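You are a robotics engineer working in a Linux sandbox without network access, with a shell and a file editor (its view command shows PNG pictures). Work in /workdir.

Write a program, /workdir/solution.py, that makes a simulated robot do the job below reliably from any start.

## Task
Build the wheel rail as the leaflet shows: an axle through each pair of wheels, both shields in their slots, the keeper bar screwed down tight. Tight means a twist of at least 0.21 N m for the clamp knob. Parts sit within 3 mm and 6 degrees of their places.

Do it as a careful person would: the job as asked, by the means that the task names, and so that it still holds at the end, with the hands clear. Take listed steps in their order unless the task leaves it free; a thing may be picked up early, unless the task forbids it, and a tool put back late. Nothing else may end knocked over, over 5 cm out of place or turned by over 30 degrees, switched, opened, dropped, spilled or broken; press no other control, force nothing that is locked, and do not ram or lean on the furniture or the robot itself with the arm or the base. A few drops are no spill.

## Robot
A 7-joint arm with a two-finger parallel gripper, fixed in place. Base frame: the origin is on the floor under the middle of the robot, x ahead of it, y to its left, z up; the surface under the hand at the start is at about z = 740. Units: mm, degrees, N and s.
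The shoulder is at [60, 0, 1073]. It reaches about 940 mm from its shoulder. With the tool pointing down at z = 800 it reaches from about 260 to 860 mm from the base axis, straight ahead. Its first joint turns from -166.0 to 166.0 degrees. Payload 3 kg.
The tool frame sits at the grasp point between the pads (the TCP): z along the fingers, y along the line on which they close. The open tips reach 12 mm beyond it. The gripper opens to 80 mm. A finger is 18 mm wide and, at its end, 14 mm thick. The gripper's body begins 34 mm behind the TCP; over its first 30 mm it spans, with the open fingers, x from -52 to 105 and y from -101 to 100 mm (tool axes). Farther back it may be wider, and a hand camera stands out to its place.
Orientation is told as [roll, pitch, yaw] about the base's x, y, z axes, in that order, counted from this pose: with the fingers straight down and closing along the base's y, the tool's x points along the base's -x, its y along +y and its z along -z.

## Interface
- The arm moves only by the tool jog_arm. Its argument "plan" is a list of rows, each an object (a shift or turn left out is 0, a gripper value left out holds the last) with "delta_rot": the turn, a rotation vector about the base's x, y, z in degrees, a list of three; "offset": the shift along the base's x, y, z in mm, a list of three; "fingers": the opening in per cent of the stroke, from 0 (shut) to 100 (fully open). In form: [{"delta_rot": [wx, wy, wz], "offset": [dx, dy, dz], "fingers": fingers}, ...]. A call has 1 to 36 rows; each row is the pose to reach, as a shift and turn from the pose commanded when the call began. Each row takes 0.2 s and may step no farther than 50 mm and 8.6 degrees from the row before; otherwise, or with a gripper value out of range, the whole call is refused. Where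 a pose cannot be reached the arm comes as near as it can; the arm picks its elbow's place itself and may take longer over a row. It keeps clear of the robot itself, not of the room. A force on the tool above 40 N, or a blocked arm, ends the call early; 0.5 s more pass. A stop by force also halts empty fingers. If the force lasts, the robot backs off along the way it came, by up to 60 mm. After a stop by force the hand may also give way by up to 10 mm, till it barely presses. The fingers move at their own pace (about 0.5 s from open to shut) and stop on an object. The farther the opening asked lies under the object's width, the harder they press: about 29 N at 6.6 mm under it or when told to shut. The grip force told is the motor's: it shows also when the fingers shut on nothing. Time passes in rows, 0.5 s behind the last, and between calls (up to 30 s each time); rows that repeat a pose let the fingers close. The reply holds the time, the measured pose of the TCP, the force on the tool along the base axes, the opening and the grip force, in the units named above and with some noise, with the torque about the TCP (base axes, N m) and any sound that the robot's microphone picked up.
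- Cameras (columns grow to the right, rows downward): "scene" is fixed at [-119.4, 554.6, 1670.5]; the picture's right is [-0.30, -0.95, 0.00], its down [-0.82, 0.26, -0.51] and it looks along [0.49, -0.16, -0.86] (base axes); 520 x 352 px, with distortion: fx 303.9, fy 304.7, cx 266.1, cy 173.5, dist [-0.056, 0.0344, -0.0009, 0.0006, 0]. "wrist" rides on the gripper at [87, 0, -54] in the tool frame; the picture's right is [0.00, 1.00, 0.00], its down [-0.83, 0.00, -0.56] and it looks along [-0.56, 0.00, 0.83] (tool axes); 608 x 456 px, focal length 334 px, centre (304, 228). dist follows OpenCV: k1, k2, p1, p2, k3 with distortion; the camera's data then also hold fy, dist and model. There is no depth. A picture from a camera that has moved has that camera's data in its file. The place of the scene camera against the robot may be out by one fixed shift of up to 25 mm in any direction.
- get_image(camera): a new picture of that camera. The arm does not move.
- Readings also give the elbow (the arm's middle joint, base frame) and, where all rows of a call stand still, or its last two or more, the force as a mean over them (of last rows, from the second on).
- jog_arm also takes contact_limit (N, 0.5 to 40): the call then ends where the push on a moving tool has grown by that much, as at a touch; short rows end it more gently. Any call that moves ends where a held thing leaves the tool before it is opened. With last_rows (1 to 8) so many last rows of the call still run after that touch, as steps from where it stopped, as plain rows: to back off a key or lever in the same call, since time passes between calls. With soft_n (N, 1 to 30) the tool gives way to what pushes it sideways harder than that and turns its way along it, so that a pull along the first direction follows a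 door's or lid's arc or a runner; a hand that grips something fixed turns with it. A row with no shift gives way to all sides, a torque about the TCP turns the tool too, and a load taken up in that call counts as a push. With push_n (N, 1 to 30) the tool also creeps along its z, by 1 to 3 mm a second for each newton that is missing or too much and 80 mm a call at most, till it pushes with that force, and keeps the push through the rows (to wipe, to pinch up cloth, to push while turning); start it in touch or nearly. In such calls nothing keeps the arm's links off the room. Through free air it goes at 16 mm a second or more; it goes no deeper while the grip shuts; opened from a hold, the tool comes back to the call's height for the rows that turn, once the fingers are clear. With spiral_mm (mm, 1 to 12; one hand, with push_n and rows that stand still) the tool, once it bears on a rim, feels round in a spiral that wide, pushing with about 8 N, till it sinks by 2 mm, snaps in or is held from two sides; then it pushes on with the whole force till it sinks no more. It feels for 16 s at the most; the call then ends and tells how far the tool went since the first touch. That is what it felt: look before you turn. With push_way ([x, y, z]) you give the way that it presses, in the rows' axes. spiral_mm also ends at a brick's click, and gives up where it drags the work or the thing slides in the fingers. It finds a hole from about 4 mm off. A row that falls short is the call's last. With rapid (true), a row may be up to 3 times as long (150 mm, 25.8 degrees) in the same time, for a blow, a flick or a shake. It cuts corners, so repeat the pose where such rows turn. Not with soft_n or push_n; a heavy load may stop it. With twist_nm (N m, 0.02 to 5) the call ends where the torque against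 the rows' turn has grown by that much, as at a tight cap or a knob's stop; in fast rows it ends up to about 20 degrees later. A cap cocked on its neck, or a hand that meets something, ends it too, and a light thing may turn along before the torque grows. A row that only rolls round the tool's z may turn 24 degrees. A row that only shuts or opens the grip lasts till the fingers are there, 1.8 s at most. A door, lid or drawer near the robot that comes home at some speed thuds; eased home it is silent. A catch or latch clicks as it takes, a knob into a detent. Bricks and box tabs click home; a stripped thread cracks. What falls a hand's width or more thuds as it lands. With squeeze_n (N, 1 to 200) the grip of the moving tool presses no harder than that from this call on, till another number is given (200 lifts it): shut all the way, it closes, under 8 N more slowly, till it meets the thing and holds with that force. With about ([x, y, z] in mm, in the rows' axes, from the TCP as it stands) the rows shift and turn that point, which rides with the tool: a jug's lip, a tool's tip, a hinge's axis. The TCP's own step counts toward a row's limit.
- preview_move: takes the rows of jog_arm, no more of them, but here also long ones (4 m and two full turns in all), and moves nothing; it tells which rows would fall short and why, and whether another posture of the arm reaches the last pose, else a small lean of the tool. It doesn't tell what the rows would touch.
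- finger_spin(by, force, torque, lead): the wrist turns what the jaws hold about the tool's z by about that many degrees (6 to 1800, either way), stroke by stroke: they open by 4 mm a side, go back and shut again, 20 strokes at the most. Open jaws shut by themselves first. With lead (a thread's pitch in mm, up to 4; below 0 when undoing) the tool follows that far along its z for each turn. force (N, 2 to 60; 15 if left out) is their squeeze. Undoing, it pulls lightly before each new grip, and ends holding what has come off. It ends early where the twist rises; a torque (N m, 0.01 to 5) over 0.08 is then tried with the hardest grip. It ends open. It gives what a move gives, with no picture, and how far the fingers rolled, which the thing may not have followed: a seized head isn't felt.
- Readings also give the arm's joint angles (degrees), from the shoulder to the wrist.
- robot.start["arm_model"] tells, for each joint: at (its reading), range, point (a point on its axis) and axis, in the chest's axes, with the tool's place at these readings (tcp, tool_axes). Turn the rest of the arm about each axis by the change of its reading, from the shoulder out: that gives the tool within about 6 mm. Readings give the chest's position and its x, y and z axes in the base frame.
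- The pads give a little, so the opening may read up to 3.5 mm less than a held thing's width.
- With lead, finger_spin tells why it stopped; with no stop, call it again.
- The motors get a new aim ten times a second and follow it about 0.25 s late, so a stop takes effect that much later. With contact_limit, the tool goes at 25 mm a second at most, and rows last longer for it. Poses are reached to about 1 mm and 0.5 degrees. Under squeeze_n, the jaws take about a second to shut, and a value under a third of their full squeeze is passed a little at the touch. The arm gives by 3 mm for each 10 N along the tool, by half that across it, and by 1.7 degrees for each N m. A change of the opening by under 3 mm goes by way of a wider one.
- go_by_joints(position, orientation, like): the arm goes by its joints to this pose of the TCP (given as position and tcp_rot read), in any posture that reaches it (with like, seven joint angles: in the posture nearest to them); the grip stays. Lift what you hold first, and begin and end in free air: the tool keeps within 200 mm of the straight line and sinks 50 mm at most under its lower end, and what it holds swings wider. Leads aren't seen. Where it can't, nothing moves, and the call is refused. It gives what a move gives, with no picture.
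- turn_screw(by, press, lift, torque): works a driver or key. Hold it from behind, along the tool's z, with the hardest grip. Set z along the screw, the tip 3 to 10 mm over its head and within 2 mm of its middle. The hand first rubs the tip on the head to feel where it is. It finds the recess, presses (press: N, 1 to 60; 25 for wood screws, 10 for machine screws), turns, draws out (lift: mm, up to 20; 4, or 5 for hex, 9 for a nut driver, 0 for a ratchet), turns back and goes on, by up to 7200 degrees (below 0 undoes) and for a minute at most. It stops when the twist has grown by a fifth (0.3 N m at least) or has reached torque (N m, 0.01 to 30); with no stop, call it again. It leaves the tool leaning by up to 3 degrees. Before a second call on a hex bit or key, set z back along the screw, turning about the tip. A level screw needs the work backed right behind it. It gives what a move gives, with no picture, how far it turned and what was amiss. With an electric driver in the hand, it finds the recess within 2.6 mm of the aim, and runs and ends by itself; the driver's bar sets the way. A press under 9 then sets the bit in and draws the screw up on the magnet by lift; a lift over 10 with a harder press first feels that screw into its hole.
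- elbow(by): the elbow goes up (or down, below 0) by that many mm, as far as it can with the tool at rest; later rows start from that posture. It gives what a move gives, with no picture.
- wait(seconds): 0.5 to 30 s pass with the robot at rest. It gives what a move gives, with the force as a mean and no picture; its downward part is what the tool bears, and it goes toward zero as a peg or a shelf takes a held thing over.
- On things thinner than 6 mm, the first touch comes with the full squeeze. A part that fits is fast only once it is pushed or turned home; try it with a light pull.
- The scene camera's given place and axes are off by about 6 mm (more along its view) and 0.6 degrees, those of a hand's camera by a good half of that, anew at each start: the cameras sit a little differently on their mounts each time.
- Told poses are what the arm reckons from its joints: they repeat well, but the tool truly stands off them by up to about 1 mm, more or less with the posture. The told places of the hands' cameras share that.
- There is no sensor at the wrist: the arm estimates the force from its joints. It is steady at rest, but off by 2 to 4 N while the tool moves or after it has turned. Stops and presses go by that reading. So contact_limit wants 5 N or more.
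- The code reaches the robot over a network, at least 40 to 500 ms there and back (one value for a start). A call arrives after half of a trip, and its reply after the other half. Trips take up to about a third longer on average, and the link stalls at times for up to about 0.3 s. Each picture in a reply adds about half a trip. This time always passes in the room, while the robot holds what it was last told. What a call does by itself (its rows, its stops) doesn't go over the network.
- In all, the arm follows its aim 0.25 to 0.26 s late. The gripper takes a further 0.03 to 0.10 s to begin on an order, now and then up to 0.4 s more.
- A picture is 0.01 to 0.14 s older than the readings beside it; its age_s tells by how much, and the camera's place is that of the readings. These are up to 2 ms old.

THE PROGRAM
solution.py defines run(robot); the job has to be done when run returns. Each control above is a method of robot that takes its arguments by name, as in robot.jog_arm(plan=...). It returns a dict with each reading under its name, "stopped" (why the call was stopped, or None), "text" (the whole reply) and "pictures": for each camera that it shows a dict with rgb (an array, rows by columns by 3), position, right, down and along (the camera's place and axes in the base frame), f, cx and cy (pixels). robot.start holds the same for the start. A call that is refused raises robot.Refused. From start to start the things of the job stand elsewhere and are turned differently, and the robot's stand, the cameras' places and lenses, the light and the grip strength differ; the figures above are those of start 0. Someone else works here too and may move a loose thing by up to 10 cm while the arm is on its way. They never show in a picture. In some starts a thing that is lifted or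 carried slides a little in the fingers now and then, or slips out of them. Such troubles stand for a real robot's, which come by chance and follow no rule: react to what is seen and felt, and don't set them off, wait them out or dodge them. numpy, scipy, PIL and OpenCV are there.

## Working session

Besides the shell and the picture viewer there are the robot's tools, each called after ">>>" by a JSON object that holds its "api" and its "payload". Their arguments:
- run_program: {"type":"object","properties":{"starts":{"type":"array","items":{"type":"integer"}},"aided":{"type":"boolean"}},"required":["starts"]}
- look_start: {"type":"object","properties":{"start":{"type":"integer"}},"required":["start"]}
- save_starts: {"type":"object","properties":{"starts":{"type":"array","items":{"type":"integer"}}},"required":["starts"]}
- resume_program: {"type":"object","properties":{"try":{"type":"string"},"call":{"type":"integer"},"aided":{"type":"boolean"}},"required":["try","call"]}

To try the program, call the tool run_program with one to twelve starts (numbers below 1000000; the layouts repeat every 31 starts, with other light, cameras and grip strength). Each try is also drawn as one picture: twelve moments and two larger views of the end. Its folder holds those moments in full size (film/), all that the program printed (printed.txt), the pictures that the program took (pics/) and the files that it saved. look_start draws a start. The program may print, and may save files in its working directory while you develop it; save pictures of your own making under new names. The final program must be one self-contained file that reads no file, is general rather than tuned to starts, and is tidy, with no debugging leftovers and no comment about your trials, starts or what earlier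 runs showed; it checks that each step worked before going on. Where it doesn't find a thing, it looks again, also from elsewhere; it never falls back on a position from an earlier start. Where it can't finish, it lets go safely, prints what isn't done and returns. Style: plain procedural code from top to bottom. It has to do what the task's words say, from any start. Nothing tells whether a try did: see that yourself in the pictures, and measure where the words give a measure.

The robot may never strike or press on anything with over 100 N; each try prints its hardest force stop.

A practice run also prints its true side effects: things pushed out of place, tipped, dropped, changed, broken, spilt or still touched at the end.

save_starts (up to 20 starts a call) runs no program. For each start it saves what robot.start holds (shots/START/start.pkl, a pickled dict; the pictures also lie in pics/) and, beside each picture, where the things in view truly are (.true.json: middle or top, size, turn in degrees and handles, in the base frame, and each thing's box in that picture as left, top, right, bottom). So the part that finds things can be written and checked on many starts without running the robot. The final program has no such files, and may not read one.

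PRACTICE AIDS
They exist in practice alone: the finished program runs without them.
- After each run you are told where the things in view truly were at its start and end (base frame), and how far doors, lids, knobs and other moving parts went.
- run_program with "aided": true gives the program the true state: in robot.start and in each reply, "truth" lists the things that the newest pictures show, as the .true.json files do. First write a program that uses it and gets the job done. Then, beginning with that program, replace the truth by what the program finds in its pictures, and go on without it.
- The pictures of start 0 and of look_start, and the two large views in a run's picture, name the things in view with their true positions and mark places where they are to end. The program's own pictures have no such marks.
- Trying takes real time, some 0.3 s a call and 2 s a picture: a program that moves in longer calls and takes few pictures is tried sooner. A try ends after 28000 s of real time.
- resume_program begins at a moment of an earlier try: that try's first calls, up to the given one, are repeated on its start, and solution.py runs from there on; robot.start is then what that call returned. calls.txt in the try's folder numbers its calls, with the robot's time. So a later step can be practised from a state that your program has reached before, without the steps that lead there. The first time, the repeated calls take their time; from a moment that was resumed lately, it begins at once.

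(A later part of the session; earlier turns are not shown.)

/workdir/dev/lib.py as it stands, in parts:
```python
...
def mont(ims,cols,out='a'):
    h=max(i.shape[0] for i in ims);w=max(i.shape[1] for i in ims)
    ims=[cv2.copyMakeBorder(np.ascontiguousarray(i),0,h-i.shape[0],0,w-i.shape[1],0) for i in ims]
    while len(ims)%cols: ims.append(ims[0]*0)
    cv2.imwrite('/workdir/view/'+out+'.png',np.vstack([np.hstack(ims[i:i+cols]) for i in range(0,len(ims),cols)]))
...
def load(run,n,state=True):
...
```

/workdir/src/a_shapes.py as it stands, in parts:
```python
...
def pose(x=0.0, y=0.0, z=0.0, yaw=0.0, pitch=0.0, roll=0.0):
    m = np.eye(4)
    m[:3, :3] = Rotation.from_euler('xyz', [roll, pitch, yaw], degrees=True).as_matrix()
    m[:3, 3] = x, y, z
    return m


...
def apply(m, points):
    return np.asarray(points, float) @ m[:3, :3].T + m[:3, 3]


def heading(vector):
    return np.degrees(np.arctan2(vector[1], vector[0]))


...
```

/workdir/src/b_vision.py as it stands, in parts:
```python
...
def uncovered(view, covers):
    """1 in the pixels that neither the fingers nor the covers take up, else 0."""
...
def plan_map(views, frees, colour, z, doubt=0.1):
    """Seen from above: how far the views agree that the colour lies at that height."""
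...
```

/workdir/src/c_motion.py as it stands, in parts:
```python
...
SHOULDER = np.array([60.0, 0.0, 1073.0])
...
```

>>> {"api": "run_program", "payload": {"starts": [2,10,12,16]}}

```text
start 2: the program ran to its end; ended at 379 s after 245 calls; force stops 0; side effects: none; picture: runs/021_start2/film.png
truly, at the start (base frame, mm): wheel rail frame middle [524.0, 416.0, 764.0], turned 140.0 degrees; rail wheel middle [120.0, 554.0, 779.0], turned -45.0 degrees; rail wheel middle [182.0, 492.0, 779.0], turned -45.0 degrees; rail wheel middle [164.0, 598.0, 779.0], turned -45.0 degrees; rail wheel middle [226.0, 536.0, 779.0], turned -45.0 degrees; rail wheel middle [207.0, 642.0, 779.0], turned -45.0 degrees; rail wheel middle [270.0, 580.0, 779.0], turned -45.0 degrees; rail wheel middle [251.0, 686.0, 779.0], turned -45.0 degrees; rail wheel middle [313.0, 624.0, 779.0], turned -45.0 degrees; steel axle middle [762.0, 260.0, 766.0], turned -58.0 degrees; steel axle middle [785.0, 223.0, 766.0], turned -58.0 degrees; steel axle middle [809.0, 186.0, 766.0], turned -58.0 degrees; steel axle middle [832.0, 148.0, 766.0], turned -58.0 degrees; side shield middle [329.0, 270.0, 768.0], turned -42.0 degrees; side shield middle [357.0, 301.0, 768.0], turned -42.0 degrees; keeper bar middle [386.0, 334.0, 764.0], turned -42.0 degrees
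truly, at the end (base frame, mm): wheel rail frame middle [524.0, 416.0, 764.0], turned 140.0 degrees; rail wheel middle [437.0, 463.0, 783.0], turned -40.0 degrees; rail wheel middle [464.0, 491.0, 783.0], turned -40.0 degrees; rail wheel middle [488.0, 421.0, 783.0], turned -39.0 degrees; rail wheel middle [512.0, 452.0, 783.0], turned -40.0 degrees; rail wheel middle [562.0, 410.0, 783.0], turned -40.0 degrees; rail wheel middle [410.0, 375.0, 750.0], turned -88.0 degrees; rail wheel middle [537.0, 380.0, 783.0], turned -40.0 degrees; rail wheel middle [406.0, 627.0, 750.0], turned -87.0 degrees; steel axle middle [762.0, 260.0, 766.0], turned -58.0 degrees; steel axle middle [785.0, 223.0, 766.0], turned -58.0 degrees; steel axle middle [809.0, 186.0, 766.0], turned -58.0 degrees; steel axle middle [832.0, 148.0, 766.0], turned -58.0 degrees; side shield middle [329.0, 270.0, 768.0], turned -42.0 degrees; side shield middle [357.0, 301.0, 768.0], turned -42.0 degrees; keeper bar middle [386.0, 334.0, 764.0], turned -42.0 degrees
Trouble: the wheel has slipped out of the fingers.
Trouble: the wheel has slipped out of the fingers.
Trouble: the wheel has slipped out of the fingers.
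Trouble: the wheel has slipped out of the fingers.
Trouble: the wheel has slipped out of the fingers.
Trouble: the hand cannot get at the wheel.
Trouble: the hand cannot get at the wheel.
Trouble: the wheel has slipped out of the fingers.
Trouble: the hand cannot get at the wheel.

start 10: the program ran to its end; ended at 1005 s after 533 calls; force stops 1, the hardest at 40 N; side effects: none; picture: runs/021_start10/film.png
truly, at the start (base frame, mm): wheel rail frame middle [451.0, 398.0, 764.0], turned -48.0 degrees; rail wheel middle [68.0, 545.0, 779.0], turned -20.0 degrees; rail wheel middle [150.0, 515.0, 779.0], turned -20.0 degrees; rail wheel middle [89.0, 603.0, 779.0], turned -20.0 degrees; rail wheel middle [171.0, 573.0, 779.0], turned -20.0 degrees; rail wheel middle [110.0, 662.0, 779.0], turned -20.0 degrees; rail wheel middle [193.0, 632.0, 779.0], turned -20.0 degrees; rail wheel middle [131.0, 720.0, 779.0], turned -20.0 degrees; rail wheel middle [214.0, 690.0, 779.0], turned -20.0 degrees; steel axle middle [729.0, 203.0, 766.0], turned -39.0 degrees; steel axle middle [763.0, 175.0, 766.0], turned -39.0 degrees; steel axle middle [798.0, 148.0, 766.0], turned -39.0 degrees; steel axle middle [832.0, 120.0, 766.0], turned -39.0 degrees; side shield middle [269.0, 213.0, 768.0], turned -44.0 degrees; side shield middle [298.0, 243.0, 768.0], turned -44.0 degrees; keeper bar middle [329.0, 275.0, 764.0], turned -44.0 degrees
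truly, at the end (base frame, mm): wheel rail frame middle [451.0, 398.0, 764.0], turned -48.0 degrees; rail wheel middle [402.0, 482.0, 783.0], turned -48.0 degrees; rail wheel middle [291.0, 364.0, 753.0], turned -102.0 degrees; rail wheel middle [443.0, 436.0, 783.0], turned -48.0 degrees; rail wheel middle [373.0, 455.0, 783.0], turned -48.0 degrees; rail wheel middle [486.0, 387.0, 783.0], turned -49.0 degrees; rail wheel middle [642.0, -125.0, 768.0], turned -1.0 degrees; rail wheel middle [120.0, 724.0, 783.0], turned -18.0 degrees; rail wheel middle [173.0, 708.0, 776.0], turned 163.0 degrees; steel axle middle [729.0, 203.0, 766.0], turned -39.0 degrees; steel axle middle [763.0, 175.0, 766.0], turned -39.0 degrees; steel axle middle [798.0, 148.0, 766.0], turned -39.0 degrees; steel axle middle [832.0, 120.0, 766.0], turned -39.0 degrees; side shield middle [269.0, 213.0, 768.0], turned -44.0 degrees; side shield middle [298.0, 243.0, 768.0], turned -44.0 degrees; keeper bar middle [329.0, 275.0, 764.0], turned -44.0 degrees
ort (stopped in row 20: the arm was blocked; the commanded pose is now the measured one).
Trouble: a move fell short (stopped in row 4: the arm was blocked; the commanded pose is now the measured one).
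Trouble: a move fell short (stopped in row 4: the arm was blocked; the commanded pose is now the measured one).
Trouble: a move fell short (stopped in row 4: the arm was blocked; the commanded pose is now the measured one).
Trouble: a move fell short (stopped in row 4: the arm was blocked; the commanded pose is now the measured one).
Trouble: a move fell short (stopped in row 4: the arm was blocked; the commanded pose is now the measured one).
Trouble: a move fell short (stopped in row 4: the arm was blocked; the commanded pose is now the measured one).
Trouble: a move fell short (stopped in row 4: the arm was blocked; the commanded pose is now the measured one).
Trouble: a move fell short (stopped in row 4: the arm was blocked (hand on something outside); the commanded pose is now the measured one).
FAILED 3
Trouble: the hand cannot get at the wheel.
Trouble: the wheel has slipped out of the fingers.
Trouble: the hand cannot get at the wheel.
Trouble: the wheel has slipped out of the fingers.
Trouble: a move fell short (stopped in row 31: the arm was blocked; the commanded pose is now the measured one).
Trouble: a move fell short (stopped in row 32: the arm was blocked (hand on something outside); the commanded pose is now the measured one).
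Trouble: a move fell short (stopped in row 31: the arm was blocked; the commanded pose is now the measured one).
Trouble: a move fell short (stopped in row 31: the arm was blocked (hand on something outside); the commanded pose is now the measured one).
Trouble: a move fell short (stopped in row 31: the arm was blocked; the commanded pose is now the measured one).
Trouble: a move fell short (stopped in row 31: the arm was blocked; the commanded pose is now the measured one).
Trouble: a move fell short (stopped in row 31: the arm was blocked; the commanded pose is now the measured one).
Trouble: a move fell short (stopped in row 31: the force on the tool passed its limit at 40 N (the readings are from after the stop); the commanded pose is now the measured one).
Trouble: a move fell short (stopped in row 31: the arm was blocked; the commanded pose is now the measured one).
Trouble: a move fell short (stopped in row 31: the arm was blocked (hand on something outside); the commanded pose is now the measured one).
FAILED 5

start 12: the program ran to its end; ended at 452 s after 278 calls; force stops 0; side effects: none; picture: runs/021_start12/film.png
truly, at the start (base frame, mm): wheel rail frame middle [544.0, 505.0, 764.0], turned -49.0 degrees; rail wheel middle [130.0, 591.0, 779.0], turned -21.0 degrees; rail wheel middle [212.0, 560.0, 779.0], turned -21.0 degrees; rail wheel middle [152.0, 649.0, 779.0], turned -21.0 degrees; rail wheel middle [234.0, 618.0, 779.0], turned -21.0 degrees; rail wheel middle [174.0, 707.0, 779.0], turned -21.0 degrees; rail wheel middle [256.0, 676.0, 779.0], turned -21.0 degrees; rail wheel middle [196.0, 765.0, 779.0], turned -21.0 degrees; rail wheel middle [279.0, 734.0, 779.0], turned -21.0 degrees; steel axle middle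 [698.0, 257.0, 766.0], turned -44.0 degrees; steel axle middle [730.0, 227.0, 766.0], turned -44.0 degrees; steel axle middle [762.0, 196.0, 766.0], turned -44.0 degrees; steel axle middle [793.0, 166.0, 766.0], turned -44.0 degrees; side shield middle [358.0, 287.0, 768.0], turned -45.0 degrees; side shield middle [387.0, 317.0, 768.0], turned -45.0 degrees; keeper bar middle [443.0, 430.0, 759.0], turned -47.0 degrees
truly, at the end (base frame, mm): wheel rail frame middle [544.0, 506.0, 764.0], turned -49.0 degrees; rail wheel middle [465.0, 567.0, 783.0], turned -49.0 degrees; rail wheel middle [496.0, 592.0, 783.0], turned -49.0 degrees; rail wheel middle [507.0, 518.0, 783.0], turned 131.0 degrees; rail wheel middle [537.0, 544.0, 783.0], turned 131.0 degrees; rail wheel middle [579.0, 494.0, 783.0], turned -49.0 degrees; rail wheel middle [397.0, 676.0, 750.0], turned 171.0 degrees; rail wheel middle [196.0, 765.0, 779.0], turned -21.0 degrees; rail wheel middle [550.0, 468.0, 783.0], turned 131.0 degrees; steel axle middle [698.0, 257.0, 766.0], turned -44.0 degrees; steel axle middle [730.0, 227.0, 766.0], turned -44.0 degrees; steel axle middle [762.0, 196.0, 766.0], turned -44.0 degrees; steel axle middle [793.0, 166.0, 766.0], turned -44.0 degrees; side shield middle [358.0, 287.0, 768.0], turned -45.0 degrees; side shield middle [387.0, 317.0, 768.0], turned -45.0 degrees; keeper bar middle [443.0, 430.0, 759.0], turned -47.0 degrees
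Trouble: the wheel has slipped out of the fingers.
Trouble: the wheel has slipped out of the fingers.
Trouble: the wheel has slipped out of the fingers.
Trouble: the wheel has slipped out of the fingers.
Trouble: the wheel has slipped out of the fingers.
Trouble: the hand cannot get at the wheel.
Trouble: the hand cannot get at the wheel.
Trouble: the wheel has slipped out of the fingers.

start 16: the program crashed; ended at 116 s after 73 calls; force stops 1, the hardest at 40 N; side effects: none; picture: runs/021_start16/film.png
truly, at the start (base frame, mm): wheel rail frame middle [666.0, 187.0, 764.0], turned -77.0 degrees; rail wheel middle [436.0, 559.0, 779.0], turned -91.0 degrees; rail wheel middle [434.0, 471.0, 779.0], turned -91.0 degrees; rail wheel middle [498.0, 558.0, 779.0], turned -91.0 degrees; rail wheel middle [496.0, 470.0, 779.0], turned -91.0 degrees; rail wheel middle [560.0, 557.0, 779.0], turned -91.0 degrees; rail wheel middle [558.0, 469.0, 779.0], turned -91.0 degrees; rail wheel middle [622.0, 556.0, 779.0], turned -91.0 degrees; rail wheel middle [620.0, 468.0, 779.0], turned -91.0 degrees; steel axle middle [559.0, -89.0, 766.0], turned -85.0 degrees; steel axle middle [563.0, -133.0, 766.0], turned -85.0 degrees; steel axle middle [567.0, -177.0, 766.0], turned -85.0 degrees; steel axle middle [571.0, -221.0, 766.0], turned -85.0 degrees; side shield middle [422.0, 184.0, 768.0], turned -93.0 degrees; side shield middle [464.0, 182.0, 768.0], turned -93.0 degrees; keeper bar middle [508.0, 179.0, 764.0], turned -93.0 degrees
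truly, at the end (base frame, mm): wheel rail frame middle [666.0, 187.0, 764.0], turned -77.0 degrees; rail wheel middle [436.0, 559.0, 779.0], turned -91.0 degrees; rail wheel middle [546.0, -320.0, 768.0], turned 0.0 degrees; rail wheel middle [498.0, 558.0, 779.0], turned -91.0 degrees; rail wheel middle [496.0, 470.0, 779.0], turned -91.0 degrees; rail wheel middle [560.0, 557.0, 779.0], turned -91.0 degrees; rail wheel middle [558.0, 469.0, 779.0], turned -91.0 degrees; rail wheel middle [622.0, 556.0, 779.0], turned -91.0 degrees; rail wheel middle [620.0, 468.0, 779.0], turned -91.0 degrees; steel axle middle [559.0, -89.0, 766.0], turned -85.0 degrees; steel axle middle [563.0, -133.0, 766.0], turned -85.0 degrees; steel axle middle [567.0, -177.0, 766.0], turned -85.0 degrees; steel axle middle [571.0, -221.0, 766.0], turned -85.0 degrees; side shield middle [422.0, 184.0, 768.0], turned -93.0 degrees; side shield middle [464.0, 182.0, 768.0], turned -93.0 degrees; keeper bar middle [508.0, 179.0, 764.0], turned -93.0 degrees
Trouble: the wheel has slipped out of the fingers.
Trouble: a move fell short (stopped in row 17: the arm was blocked; the commanded pose is now the measured one).
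Trouble: a move fell short (stopped in row 3: the arm was blocked; the commanded pose is now the measured one).
Trouble: a move fell short (stopped in row 3: the arm was blocked; the commanded pose is now the measured one).
Trouble: a move fell short (stopped in row 3: the arm was blocked (hand on something outside); the commanded pose is now the measured one).
Trouble: a move fell short (stopped in row 3: the arm was blocked; the commanded pose is now the measured one).
Trouble: a move fell short (stopped in row 3: the arm was blocked (hand on something outside); the commanded pose is now the measured one).
Trouble: a move fell short (stopped in row 4: the arm was blocked; the commanded pose is now the measured one).
Trouble: a move fell short (stopped in row 3: the arm was blocked (hand on something outside); the commanded pose is now the measured one).
Trouble: a move fell short (stopped in row 3: the arm was blocked; the commanded pose is now the measured one).
Trouble: a move fell short (stopped in row 3: the arm was blocked; the commanded pose is now the measured one).
FAILED 0
Traceback (most recent call last):
  File "solution.py", line 1635, in run
    if not ok: print('FAILED', i); clear_hand(robot)
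                                   ~~~~~~~~~~^^^^^^^
  File "solution.py", line 1566, in clear_hand
    move(raised(STATE['aim'], 960))
    ~~~~^^^^^^^^^^^^^^^^^^^^^^^^^^^
  File "solution.py", line 738, in move
    follow(line(STATE['aim'], goal, step) + [goal])
    ~~~~~~^^^^^^^^^^^^^^^^^^^^^^^^^^^^^^^^^^^^^^^^^
  File "solution.py", line 727, in follow
    raise Trouble(f"a move fell short ({stopped or 'out of reach'})")
<run_path>.Trouble: a move fell short (stopped in row 2: the force on the tool passed its limit at 40 N (the readings are from after the stop); the commanded pose is now the measured one)
```

```bash
cd /workdir; grep -v "fallen\|locate" runs/021_start16/log.txt | sed -n '/INJECTED/,$p' | head -52 | cut -c1-220; ls runs/021_start16/film
```

```text
46 INJECTED 1
51     . 12  [470.0 453.3 882.0] [-192.3 167.8 0.00] [-0.02 0.21 -12.5] [1.8, 1.4, -0.6] 0.00 0.00 26.00 [22, 27, 26, 113, -17, 42, -31] 
51 TROUBLE the wheel has slipped out of the fingers [470.0 453.3 882.0 179.8 0.00 -89.0] 0.00
51   pic 11
54     . 10  [581.3 425.4 926.5] [0.13 -0.35 -0.34] [-0.14 0.02 -0.05] [0.7, 1.5, -0.5] 0.15 80.00 0.10 [28, 40, 14, 78, -9, 76, 5] 
54   pic 12
56     . 7  [450.7 435.1 915.0] [0.36 0.52 -0.07] [-0.11 -0.27 0.06] [0.7, 1.4, -0.3] 0.03 80.00 0.10 [32, 33, 18, 93, -9, 80, 6] 
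56   pic 13
58     . 6  [427.7 563.1 926.7] [-0.38 -0.28 -0.14] [-0.25 0.16 -0.07] [1.5, 1.3, -0.8] -0.06 80.00 0.20 [41, 41, 20, 78, -13, 77, 7] 
58   pic 14
58 measure frame 0.77 1.00 [0.13 0.81 0.00 0.00 0.00 -0.08]
58 measure wheel tray 0.67 0.86 [0.27 -0.14 0.00 -0.00 -0.00 -0.02]
58 measure shield tray 0.90 0.88 [0.02 0.77 0.00 0.00 0.00 0.15]
64     . 6  [528.9 487.0 914.5] [-0.22 -0.71 -0.57] [0.07 -0.07 0.26] [1.9, 1.8, 1.1] 0.22 80.00 0.10 [37, 53, 15, 59, -11, 95, 5] 
64   pic 15
66     . 7  [374.4 455.7 914.6] [-0.16 0.10 -0.47] [-0.13 -0.02 0.17] [0.0, 0.8, -0.9] -0.04 80.00 0.10 [36, 28, 21, 102, -9, 77, 6] 
66   pic 16
69     . 7  [350.5 611.4 915.0] [-0.13 0.28 -0.07] [0.04 0.08 0.16] [2.2, 0.8, -0.4] -0.19 80.00 0.00 [52, 54, 21, 58, -15, 96, 6] 
69   pic 17
69 sought wheel True [391.7 476.6 759.6 66.8 0.00 88.4]
78     . 16  [407.8 458.8 882.4] [0.52 -0.13 0.40] [-0.09 -0.15 -0.05] [1.8, 1.7, -1.3] 0.01 70.00 0.00 [24, 22, 23, 122, 36, 39, 43] 
78   pic 18
78 measure wheel 0.82 0.87 [-0.06 -0.19 -0.25 0.18 -0.35 -0.24]
80     . 4  [407.0 458.5 800.0] [-0.11 -0.32 0.25] [-0.09 -0.08 0.06] [1.4, 3.7, -0.4] 0.21 70.00 0.10 [24, 34, 23, 120, 37, 31, 38] 
82     . 11 {'contact_limit': 9} [393.1 475.5 764.2] [0.48 0.13 0.22] [-0.21 -0.13 0.11] [1.3, -2.1, 0.7] 0.21 70.00 0.10 [27, 39, 23, 118, 37, 27, 38] 
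84     . 2  [392.7 475.6 764.2] [-0.06 0.19 0.15] [0.21 0.08 0.13] [0.2, -0.5, -1.5] 0.03 55.00 34.20 [26, 39, 24, 118, 38, 27, 37] 
84 gripped wheel 55.00 [0.24 -0.39 0.30] [580.2 55.0 764.0 -82.0 30.7 -7.54] False
86     . 4  [392.8 475.8 783.6] [0.06 0.33 -0.49] [0.15 0.05 0.09] [1.3, -0.4, -1.7] 0.08 55.00 34.10 [26, 36, 24, 119, 38, 29, 38] 
92     . 27  [559.8 -324.6 882.1] [0.20 -0.77 0.10] [0.00 0.31 -0.34] [0.5, -2.4, -0.5] -0.01 55.00 33.50 [-54, 38, 14, 93, 20, 77, -139] 
92   pic 19
92 held wheel 0.86 [-0.07 0.56 -1.10] [0.00 0.20 0.00] [0.86 0.61 0.51 0.34 0.38]
94     . 5  [560.1 -323.1 784.9] [-0.06 0.09 -0.17] [0.00 -0.15 0.07] [0.6, -4.0, -1.1] -0.10 55.00 34.20 [-53, 48, 14, 91, 19, 69, -142] 
96     . 5 {'contact_limit': 7} [560.1 -322.4 771.1] [-0.06 0.79 5.03] [0.00 -0.08 0.13] [0.5, 1.6, 2.5] 0.15 55.00 34.00 [-53, 50, 14, 91, 19, 68, -143] ["stopped in row 5: the force on the tool changed by as much as wa
98     . 3  [560.1 -322.3 771.1] [0.00 0.10 0.00] [0.00 0.00 0.00] [1.1, 1.8, 1.6] 0.17 65.00 0.00 [-53, 50, 14, 91, 19, 68, -143] 
102     . 24  [574.1 -399.3 901.7] [-2.50 56.7 -13.4] [21.2 -27.3 45.2] [2.2, 1.3, -1.2] 0.44 80.00 0.10 [-39, 45, -3, 74, 14, 86, -57] ['the wrist leant on something, up to 25 N', 'stops so far: 1', 'stopped in row 17: 
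102 TROUBLE a move fell short (stopped in row 17: the arm was blocked; the commanded pose is now the measured one) [574.1 -399.3 901.7 152.5 -5.00 -167.4] 80.00
102   pic 20
103     . 11  [574.7 -399.9 903.0] [-1.90 56.1 -12.1] [20.7 -26.1 43.1] [0.8, 2.5, -1.2] 0.43 80.00 0.10 [-38, 45, -3, 73, 14, 87, -55] ['the wrist leant on something, up to 29 N', 'stops so far: 2', 'stopped in row 3: t
103 TROUBLE a move fell short (stopped in row 3: the arm was blocked; the commanded pose is now the measured one) [574.7 -399.9 903.0 152.8 -6.50 -169.4] 80.00
103   pic 21
104     . 10  [575.1 -400.1 903.2] [-1.50 55.9 -11.9] [20.5 -25.9 42.9] [1.1, 2.3, -0.4] 0.46 80.00 0.10 [-38, 45, -3, 73, 14, 87, -54] ['the wrist leant on something, up to 22 N', 'stops so far: 3', 'stopped in row 3: t
104 TROUBLE a move fell short (stopped in row 3: the arm was blocked; the commanded pose is now the measured one) [575.1 -400.1 903.2 152.9 -6.70 -169.6] 80.00
104   pic 22
106     . 10  [575.7 -400.7 903.1] [-0.90 55.3 -12.0] [20.2 -25.2 41.7] [0.6, 2.3, 1.0] 0.30 80.00 0.10 [-38, 45, -4, 72, 14, 87, -53] ['the wrist leant on something, up to 21 N', 'stops so far: 4', 'stopped in row 3: th
106 TROUBLE a move fell short (stopped in row 3: the arm was blocked (hand on something outside); the commanded pose is now the measured one) [575.7 -400.7 903.1 153.1 -7.50 -170.8] 80.00
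106   pic 23
107     . 10  [575.8 -403.5 903.5] [-0.80 52.5 -11.6] [18.9 -23.4 38.9] [1.0, 2.7, 0.7] 0.44 80.00 0.10 [-38, 46, -4, 72, 13, 87, -50] ['the wrist leant on something, up to 30 N', 'stops so far: 5', 'stopped in row 3: th
107 TROUBLE a move fell short (stopped in row 3: the arm was blocked; the commanded pose is now the measured one) [575.8 -403.5 903.5 154.2 -9.50 -173.7] 80.00
107   pic 24
109     . 10  [576.4 -404.1 903.5] [-0.20 51.9 -11.6] [18.7 -22.8 38.1] [2.1, 3.8, 0.1] 0.64 80.00 0.10 [-37, 46, -5, 71, 13, 88, -49] ['the wrist leant on something, up to 31 N', 'stops so far: 6', 'stopped in row 3: th
109 TROUBLE a move fell short (stopped in row 3: the arm was blocked (hand on something outside); the commanded pose is now the measured one) [576.4 -404.1 903.5 154.4 -10.1 -174.5] 80.00
109   pic 25
00_0s.png
01_12s.png
02_23s.png
03_39s.png
04_44s.png
05_56s.png
06_64s.png
07_84s.png
08_92s.png
09_103s.png
10_109s.png
11_116s.png
```

View /workdir/runs/021_start16/film.png

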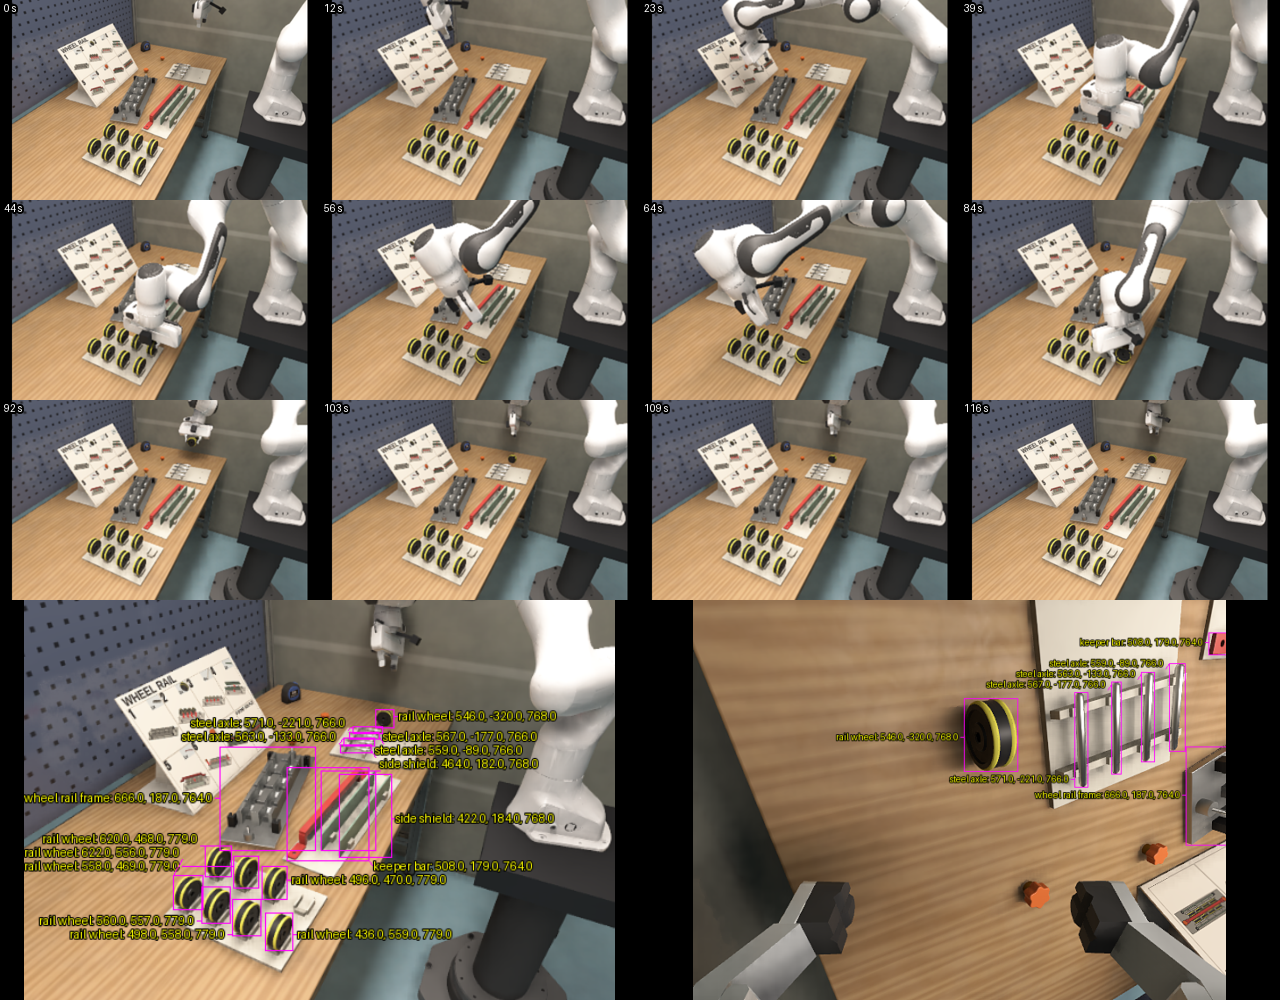

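```bash
cd /workdir; cat > /tmp/a.py <<'E'
exec(open('dev/lib.py').read())
for s in range(31):
    d=pickle.load(open(f'shots/{s}/start.pkl','rb'));p=d['pictures']['scene']
    R=np.array([p['right'],p['down'],p['along']]);pos=np.array(p['position'])
    spot=pos+R[2]*(740-pos[2])/R[2,2];b=heading(spot-SHOULDER);b0=45 if b>20 else 0
    T=inv(pose(60,0,0,b0));tr=[]
    for f in glob.glob(f'shots/{s}/pics/*.true.json'):
        j=json.load(open(f));tr+=j if isinstance(j,list) else j['things']
    g=lambda n:[apply(T,t.get('centre',t.get('top')))[:2].round() for t in tr if n in t['name']]
    if s==0: print({t['name'] for t in tr})
    print(s,'d%d'%(b-b0),'spot',apply(T,spot)[:2].round(),'shield',g('shield')[:1],'tape',g('tape')[:1],'knobs',g('knob')[:2],'hand',apply(T,d['position']).round())
E
python /tmp/a.py | sed 's/array//g'; grep -c "leant" runs/0[12]*/log.txt | grep -v ":0"
```

```text
{'keeper bar', 'side shield', 'wheel rail frame', 'rail wheel', 'steel axle'}
0 d2 spot [521.  23.] shield [([363.,  42.])] tape [] knobs [] hand [ 360.   88. 1007.]
1 d2 spot [586.  30.] shield [([353.,  50.])] tape [] knobs [] hand [ 381. -216. 1004.]
2 d3 spot [627.  35.] shield [([381.,   1.])] tape [] knobs [] hand [ 389.  139. 1015.]
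3 d1 spot [569.  18.] shield [([291.,  69.])] tape [] knobs [] hand [ 442.   76. 1086.]
4 d4 spot [631.  52.] shield [([397.,  -1.])] tape [] knobs [] hand [ 318.  310. 1025.]
5 d-4 spot [556. -43.] shield [([407.,  -3.])] tape [] knobs [] hand [ 308.  266. 1084.]
6 d4 spot [543.  44.] shield [([364.,  46.])] tape [] knobs [] hand [ 439.  -18. 1018.]
7 d9 spot [574.  91.] shield [([364., 142.])] tape [] knobs [] hand [ 414. -122. 1016.]
8 d1 spot [578.  16.] shield [([402.,  71.])] tape [] knobs [] hand [ 304. -116. 1076.]
9 d-9 spot [ 598. -102.] shield [([420., -33.])] tape [] knobs [] hand [ 422.  -59. 1039.]
10 d-4 spot [593. -42.] shield [([298.,   3.])] tape [] knobs [] hand [ 318.  -98. 1043.]
11 d5 spot [518.  47.] shield [([416.,  89.])] tape [] knobs [] hand [ 420. -103. 1053.]
12 d1 spot [599.  14.] shield [([414.,  -8.])] tape [] knobs [] hand [ 345.  228. 1093.]
13 d-3 spot [671. -36.] shield [([431.,   4.])] tape [] knobs [] hand [ 310.  193. 1011.]
14 d-6 spot [540. -61.] shield [([415., -23.])] tape [] knobs [] hand [ 499.   51. 1089.]
15 d0 spot [689. -11.] shield [([452.,  59.])] tape [] knobs [] hand [ 517.   38. 1039.]
16 d10 spot [513.  99.] shield [([362., 184.])] tape [] knobs [] hand [ 404. -141. 1055.]
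17 d3 spot [597.  33.] shield [([400.,  27.])] tape [] knobs [([ 438., -387.]), ([ 438., -387.])] hand [ 442.   61. 1092.]
18 d5 spot [583.  55.] shield [([418.,  69.])] tape [] knobs [] hand [ 419.  -94. 1003.]
19 d0 spot [632.   6.] shield [([406.,  31.])] tape [] knobs [] hand [ 485.   48. 1064.]
20 d-7 spot [712. -92.] shield [([390.,  65.])] tape [] knobs [] hand [ 370. -213. 1054.]
21 d9 spot [545.  94.] shield [([355.,  96.])] tape [] knobs [] hand [ 330.  251. 1066.]
22 d-9 spot [605. -97.] shield [([314.,  -4.])] tape [] knobs [] hand [ 268. -200. 1078.]
23 d8 spot [605.  86.] shield [([441., 118.])] tape [] knobs [] hand [ 430.  -66. 1023.]
24 d15 spot [562. 157.] shield [([357., 148.])] tape [] knobs [] hand [ 358.  179. 1066.]
25 d4 spot [633.  47.] shield [([409.,  88.])] tape [] knobs [] hand [ 454.  -95. 1026.]
26 d0 spot [574.  -7.] shield [([366.,   8.])] tape [] knobs [] hand [ 355. -237. 1042.]
27 d6 spot [513.  61.] shield [([337.,  74.])] tape [] knobs [] hand [ 421. -102.  993.]
28 d0 spot [548.   6.] shield [([305.,  74.])] tape [] knobs [] hand [ 342. -187. 1027.]
29 d0 spot [537.   2.] shield [([433., -14.])] tape [] knobs [] hand [ 367.  311. 1062.]
30 d10 spot [659. 120.] shield [([388.,  50.])] tape [] knobs [] hand [ 294.  314. 1047.]
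runs/019_start28/log.txt:2
runs/021_start10/log.txt:23
runs/021_start16/log.txt:11
```

```bash
cd /workdir; cat > /tmp/a.py <<'E'
exec(open('dev/lib.py').read())
ims=[]
for run in sorted(glob.glob('runs/016_*')+glob.glob('runs/020_*')+glob.glob('runs/021_start1[26]')):
    run=os.path.basename(run);vs=[load(run,n) for n in range(1,6)];load(run,10)
    wood=plan_map(vs,[uncovered(v,[]) for v in vs],'wood',740)
    bare=cv2.morphologyEx(np.uint8(wood>.45),cv2.MORPH_OPEN,np.ones((9,9)))
    im=cv2.cvtColor(np.uint8(wood*255),cv2.COLOR_GRAY2BGR)
    h=cv2.convexHull(np.vstack([np.argwhere(bare)[:,::-1],[[250,115]]]).astype('i'));cv2.polylines(im,[h],True,(0,0,255),2)
    im=cv2.resize(im[::-1,::-1],None,fx=.55,fy=.55);cv2.putText(im,run[9:],(5,20),0,.6,(0,255,0),2);ims.append(im)
mont(ims,5)
E
python /tmp/a.py
```

```text
(no output)
```

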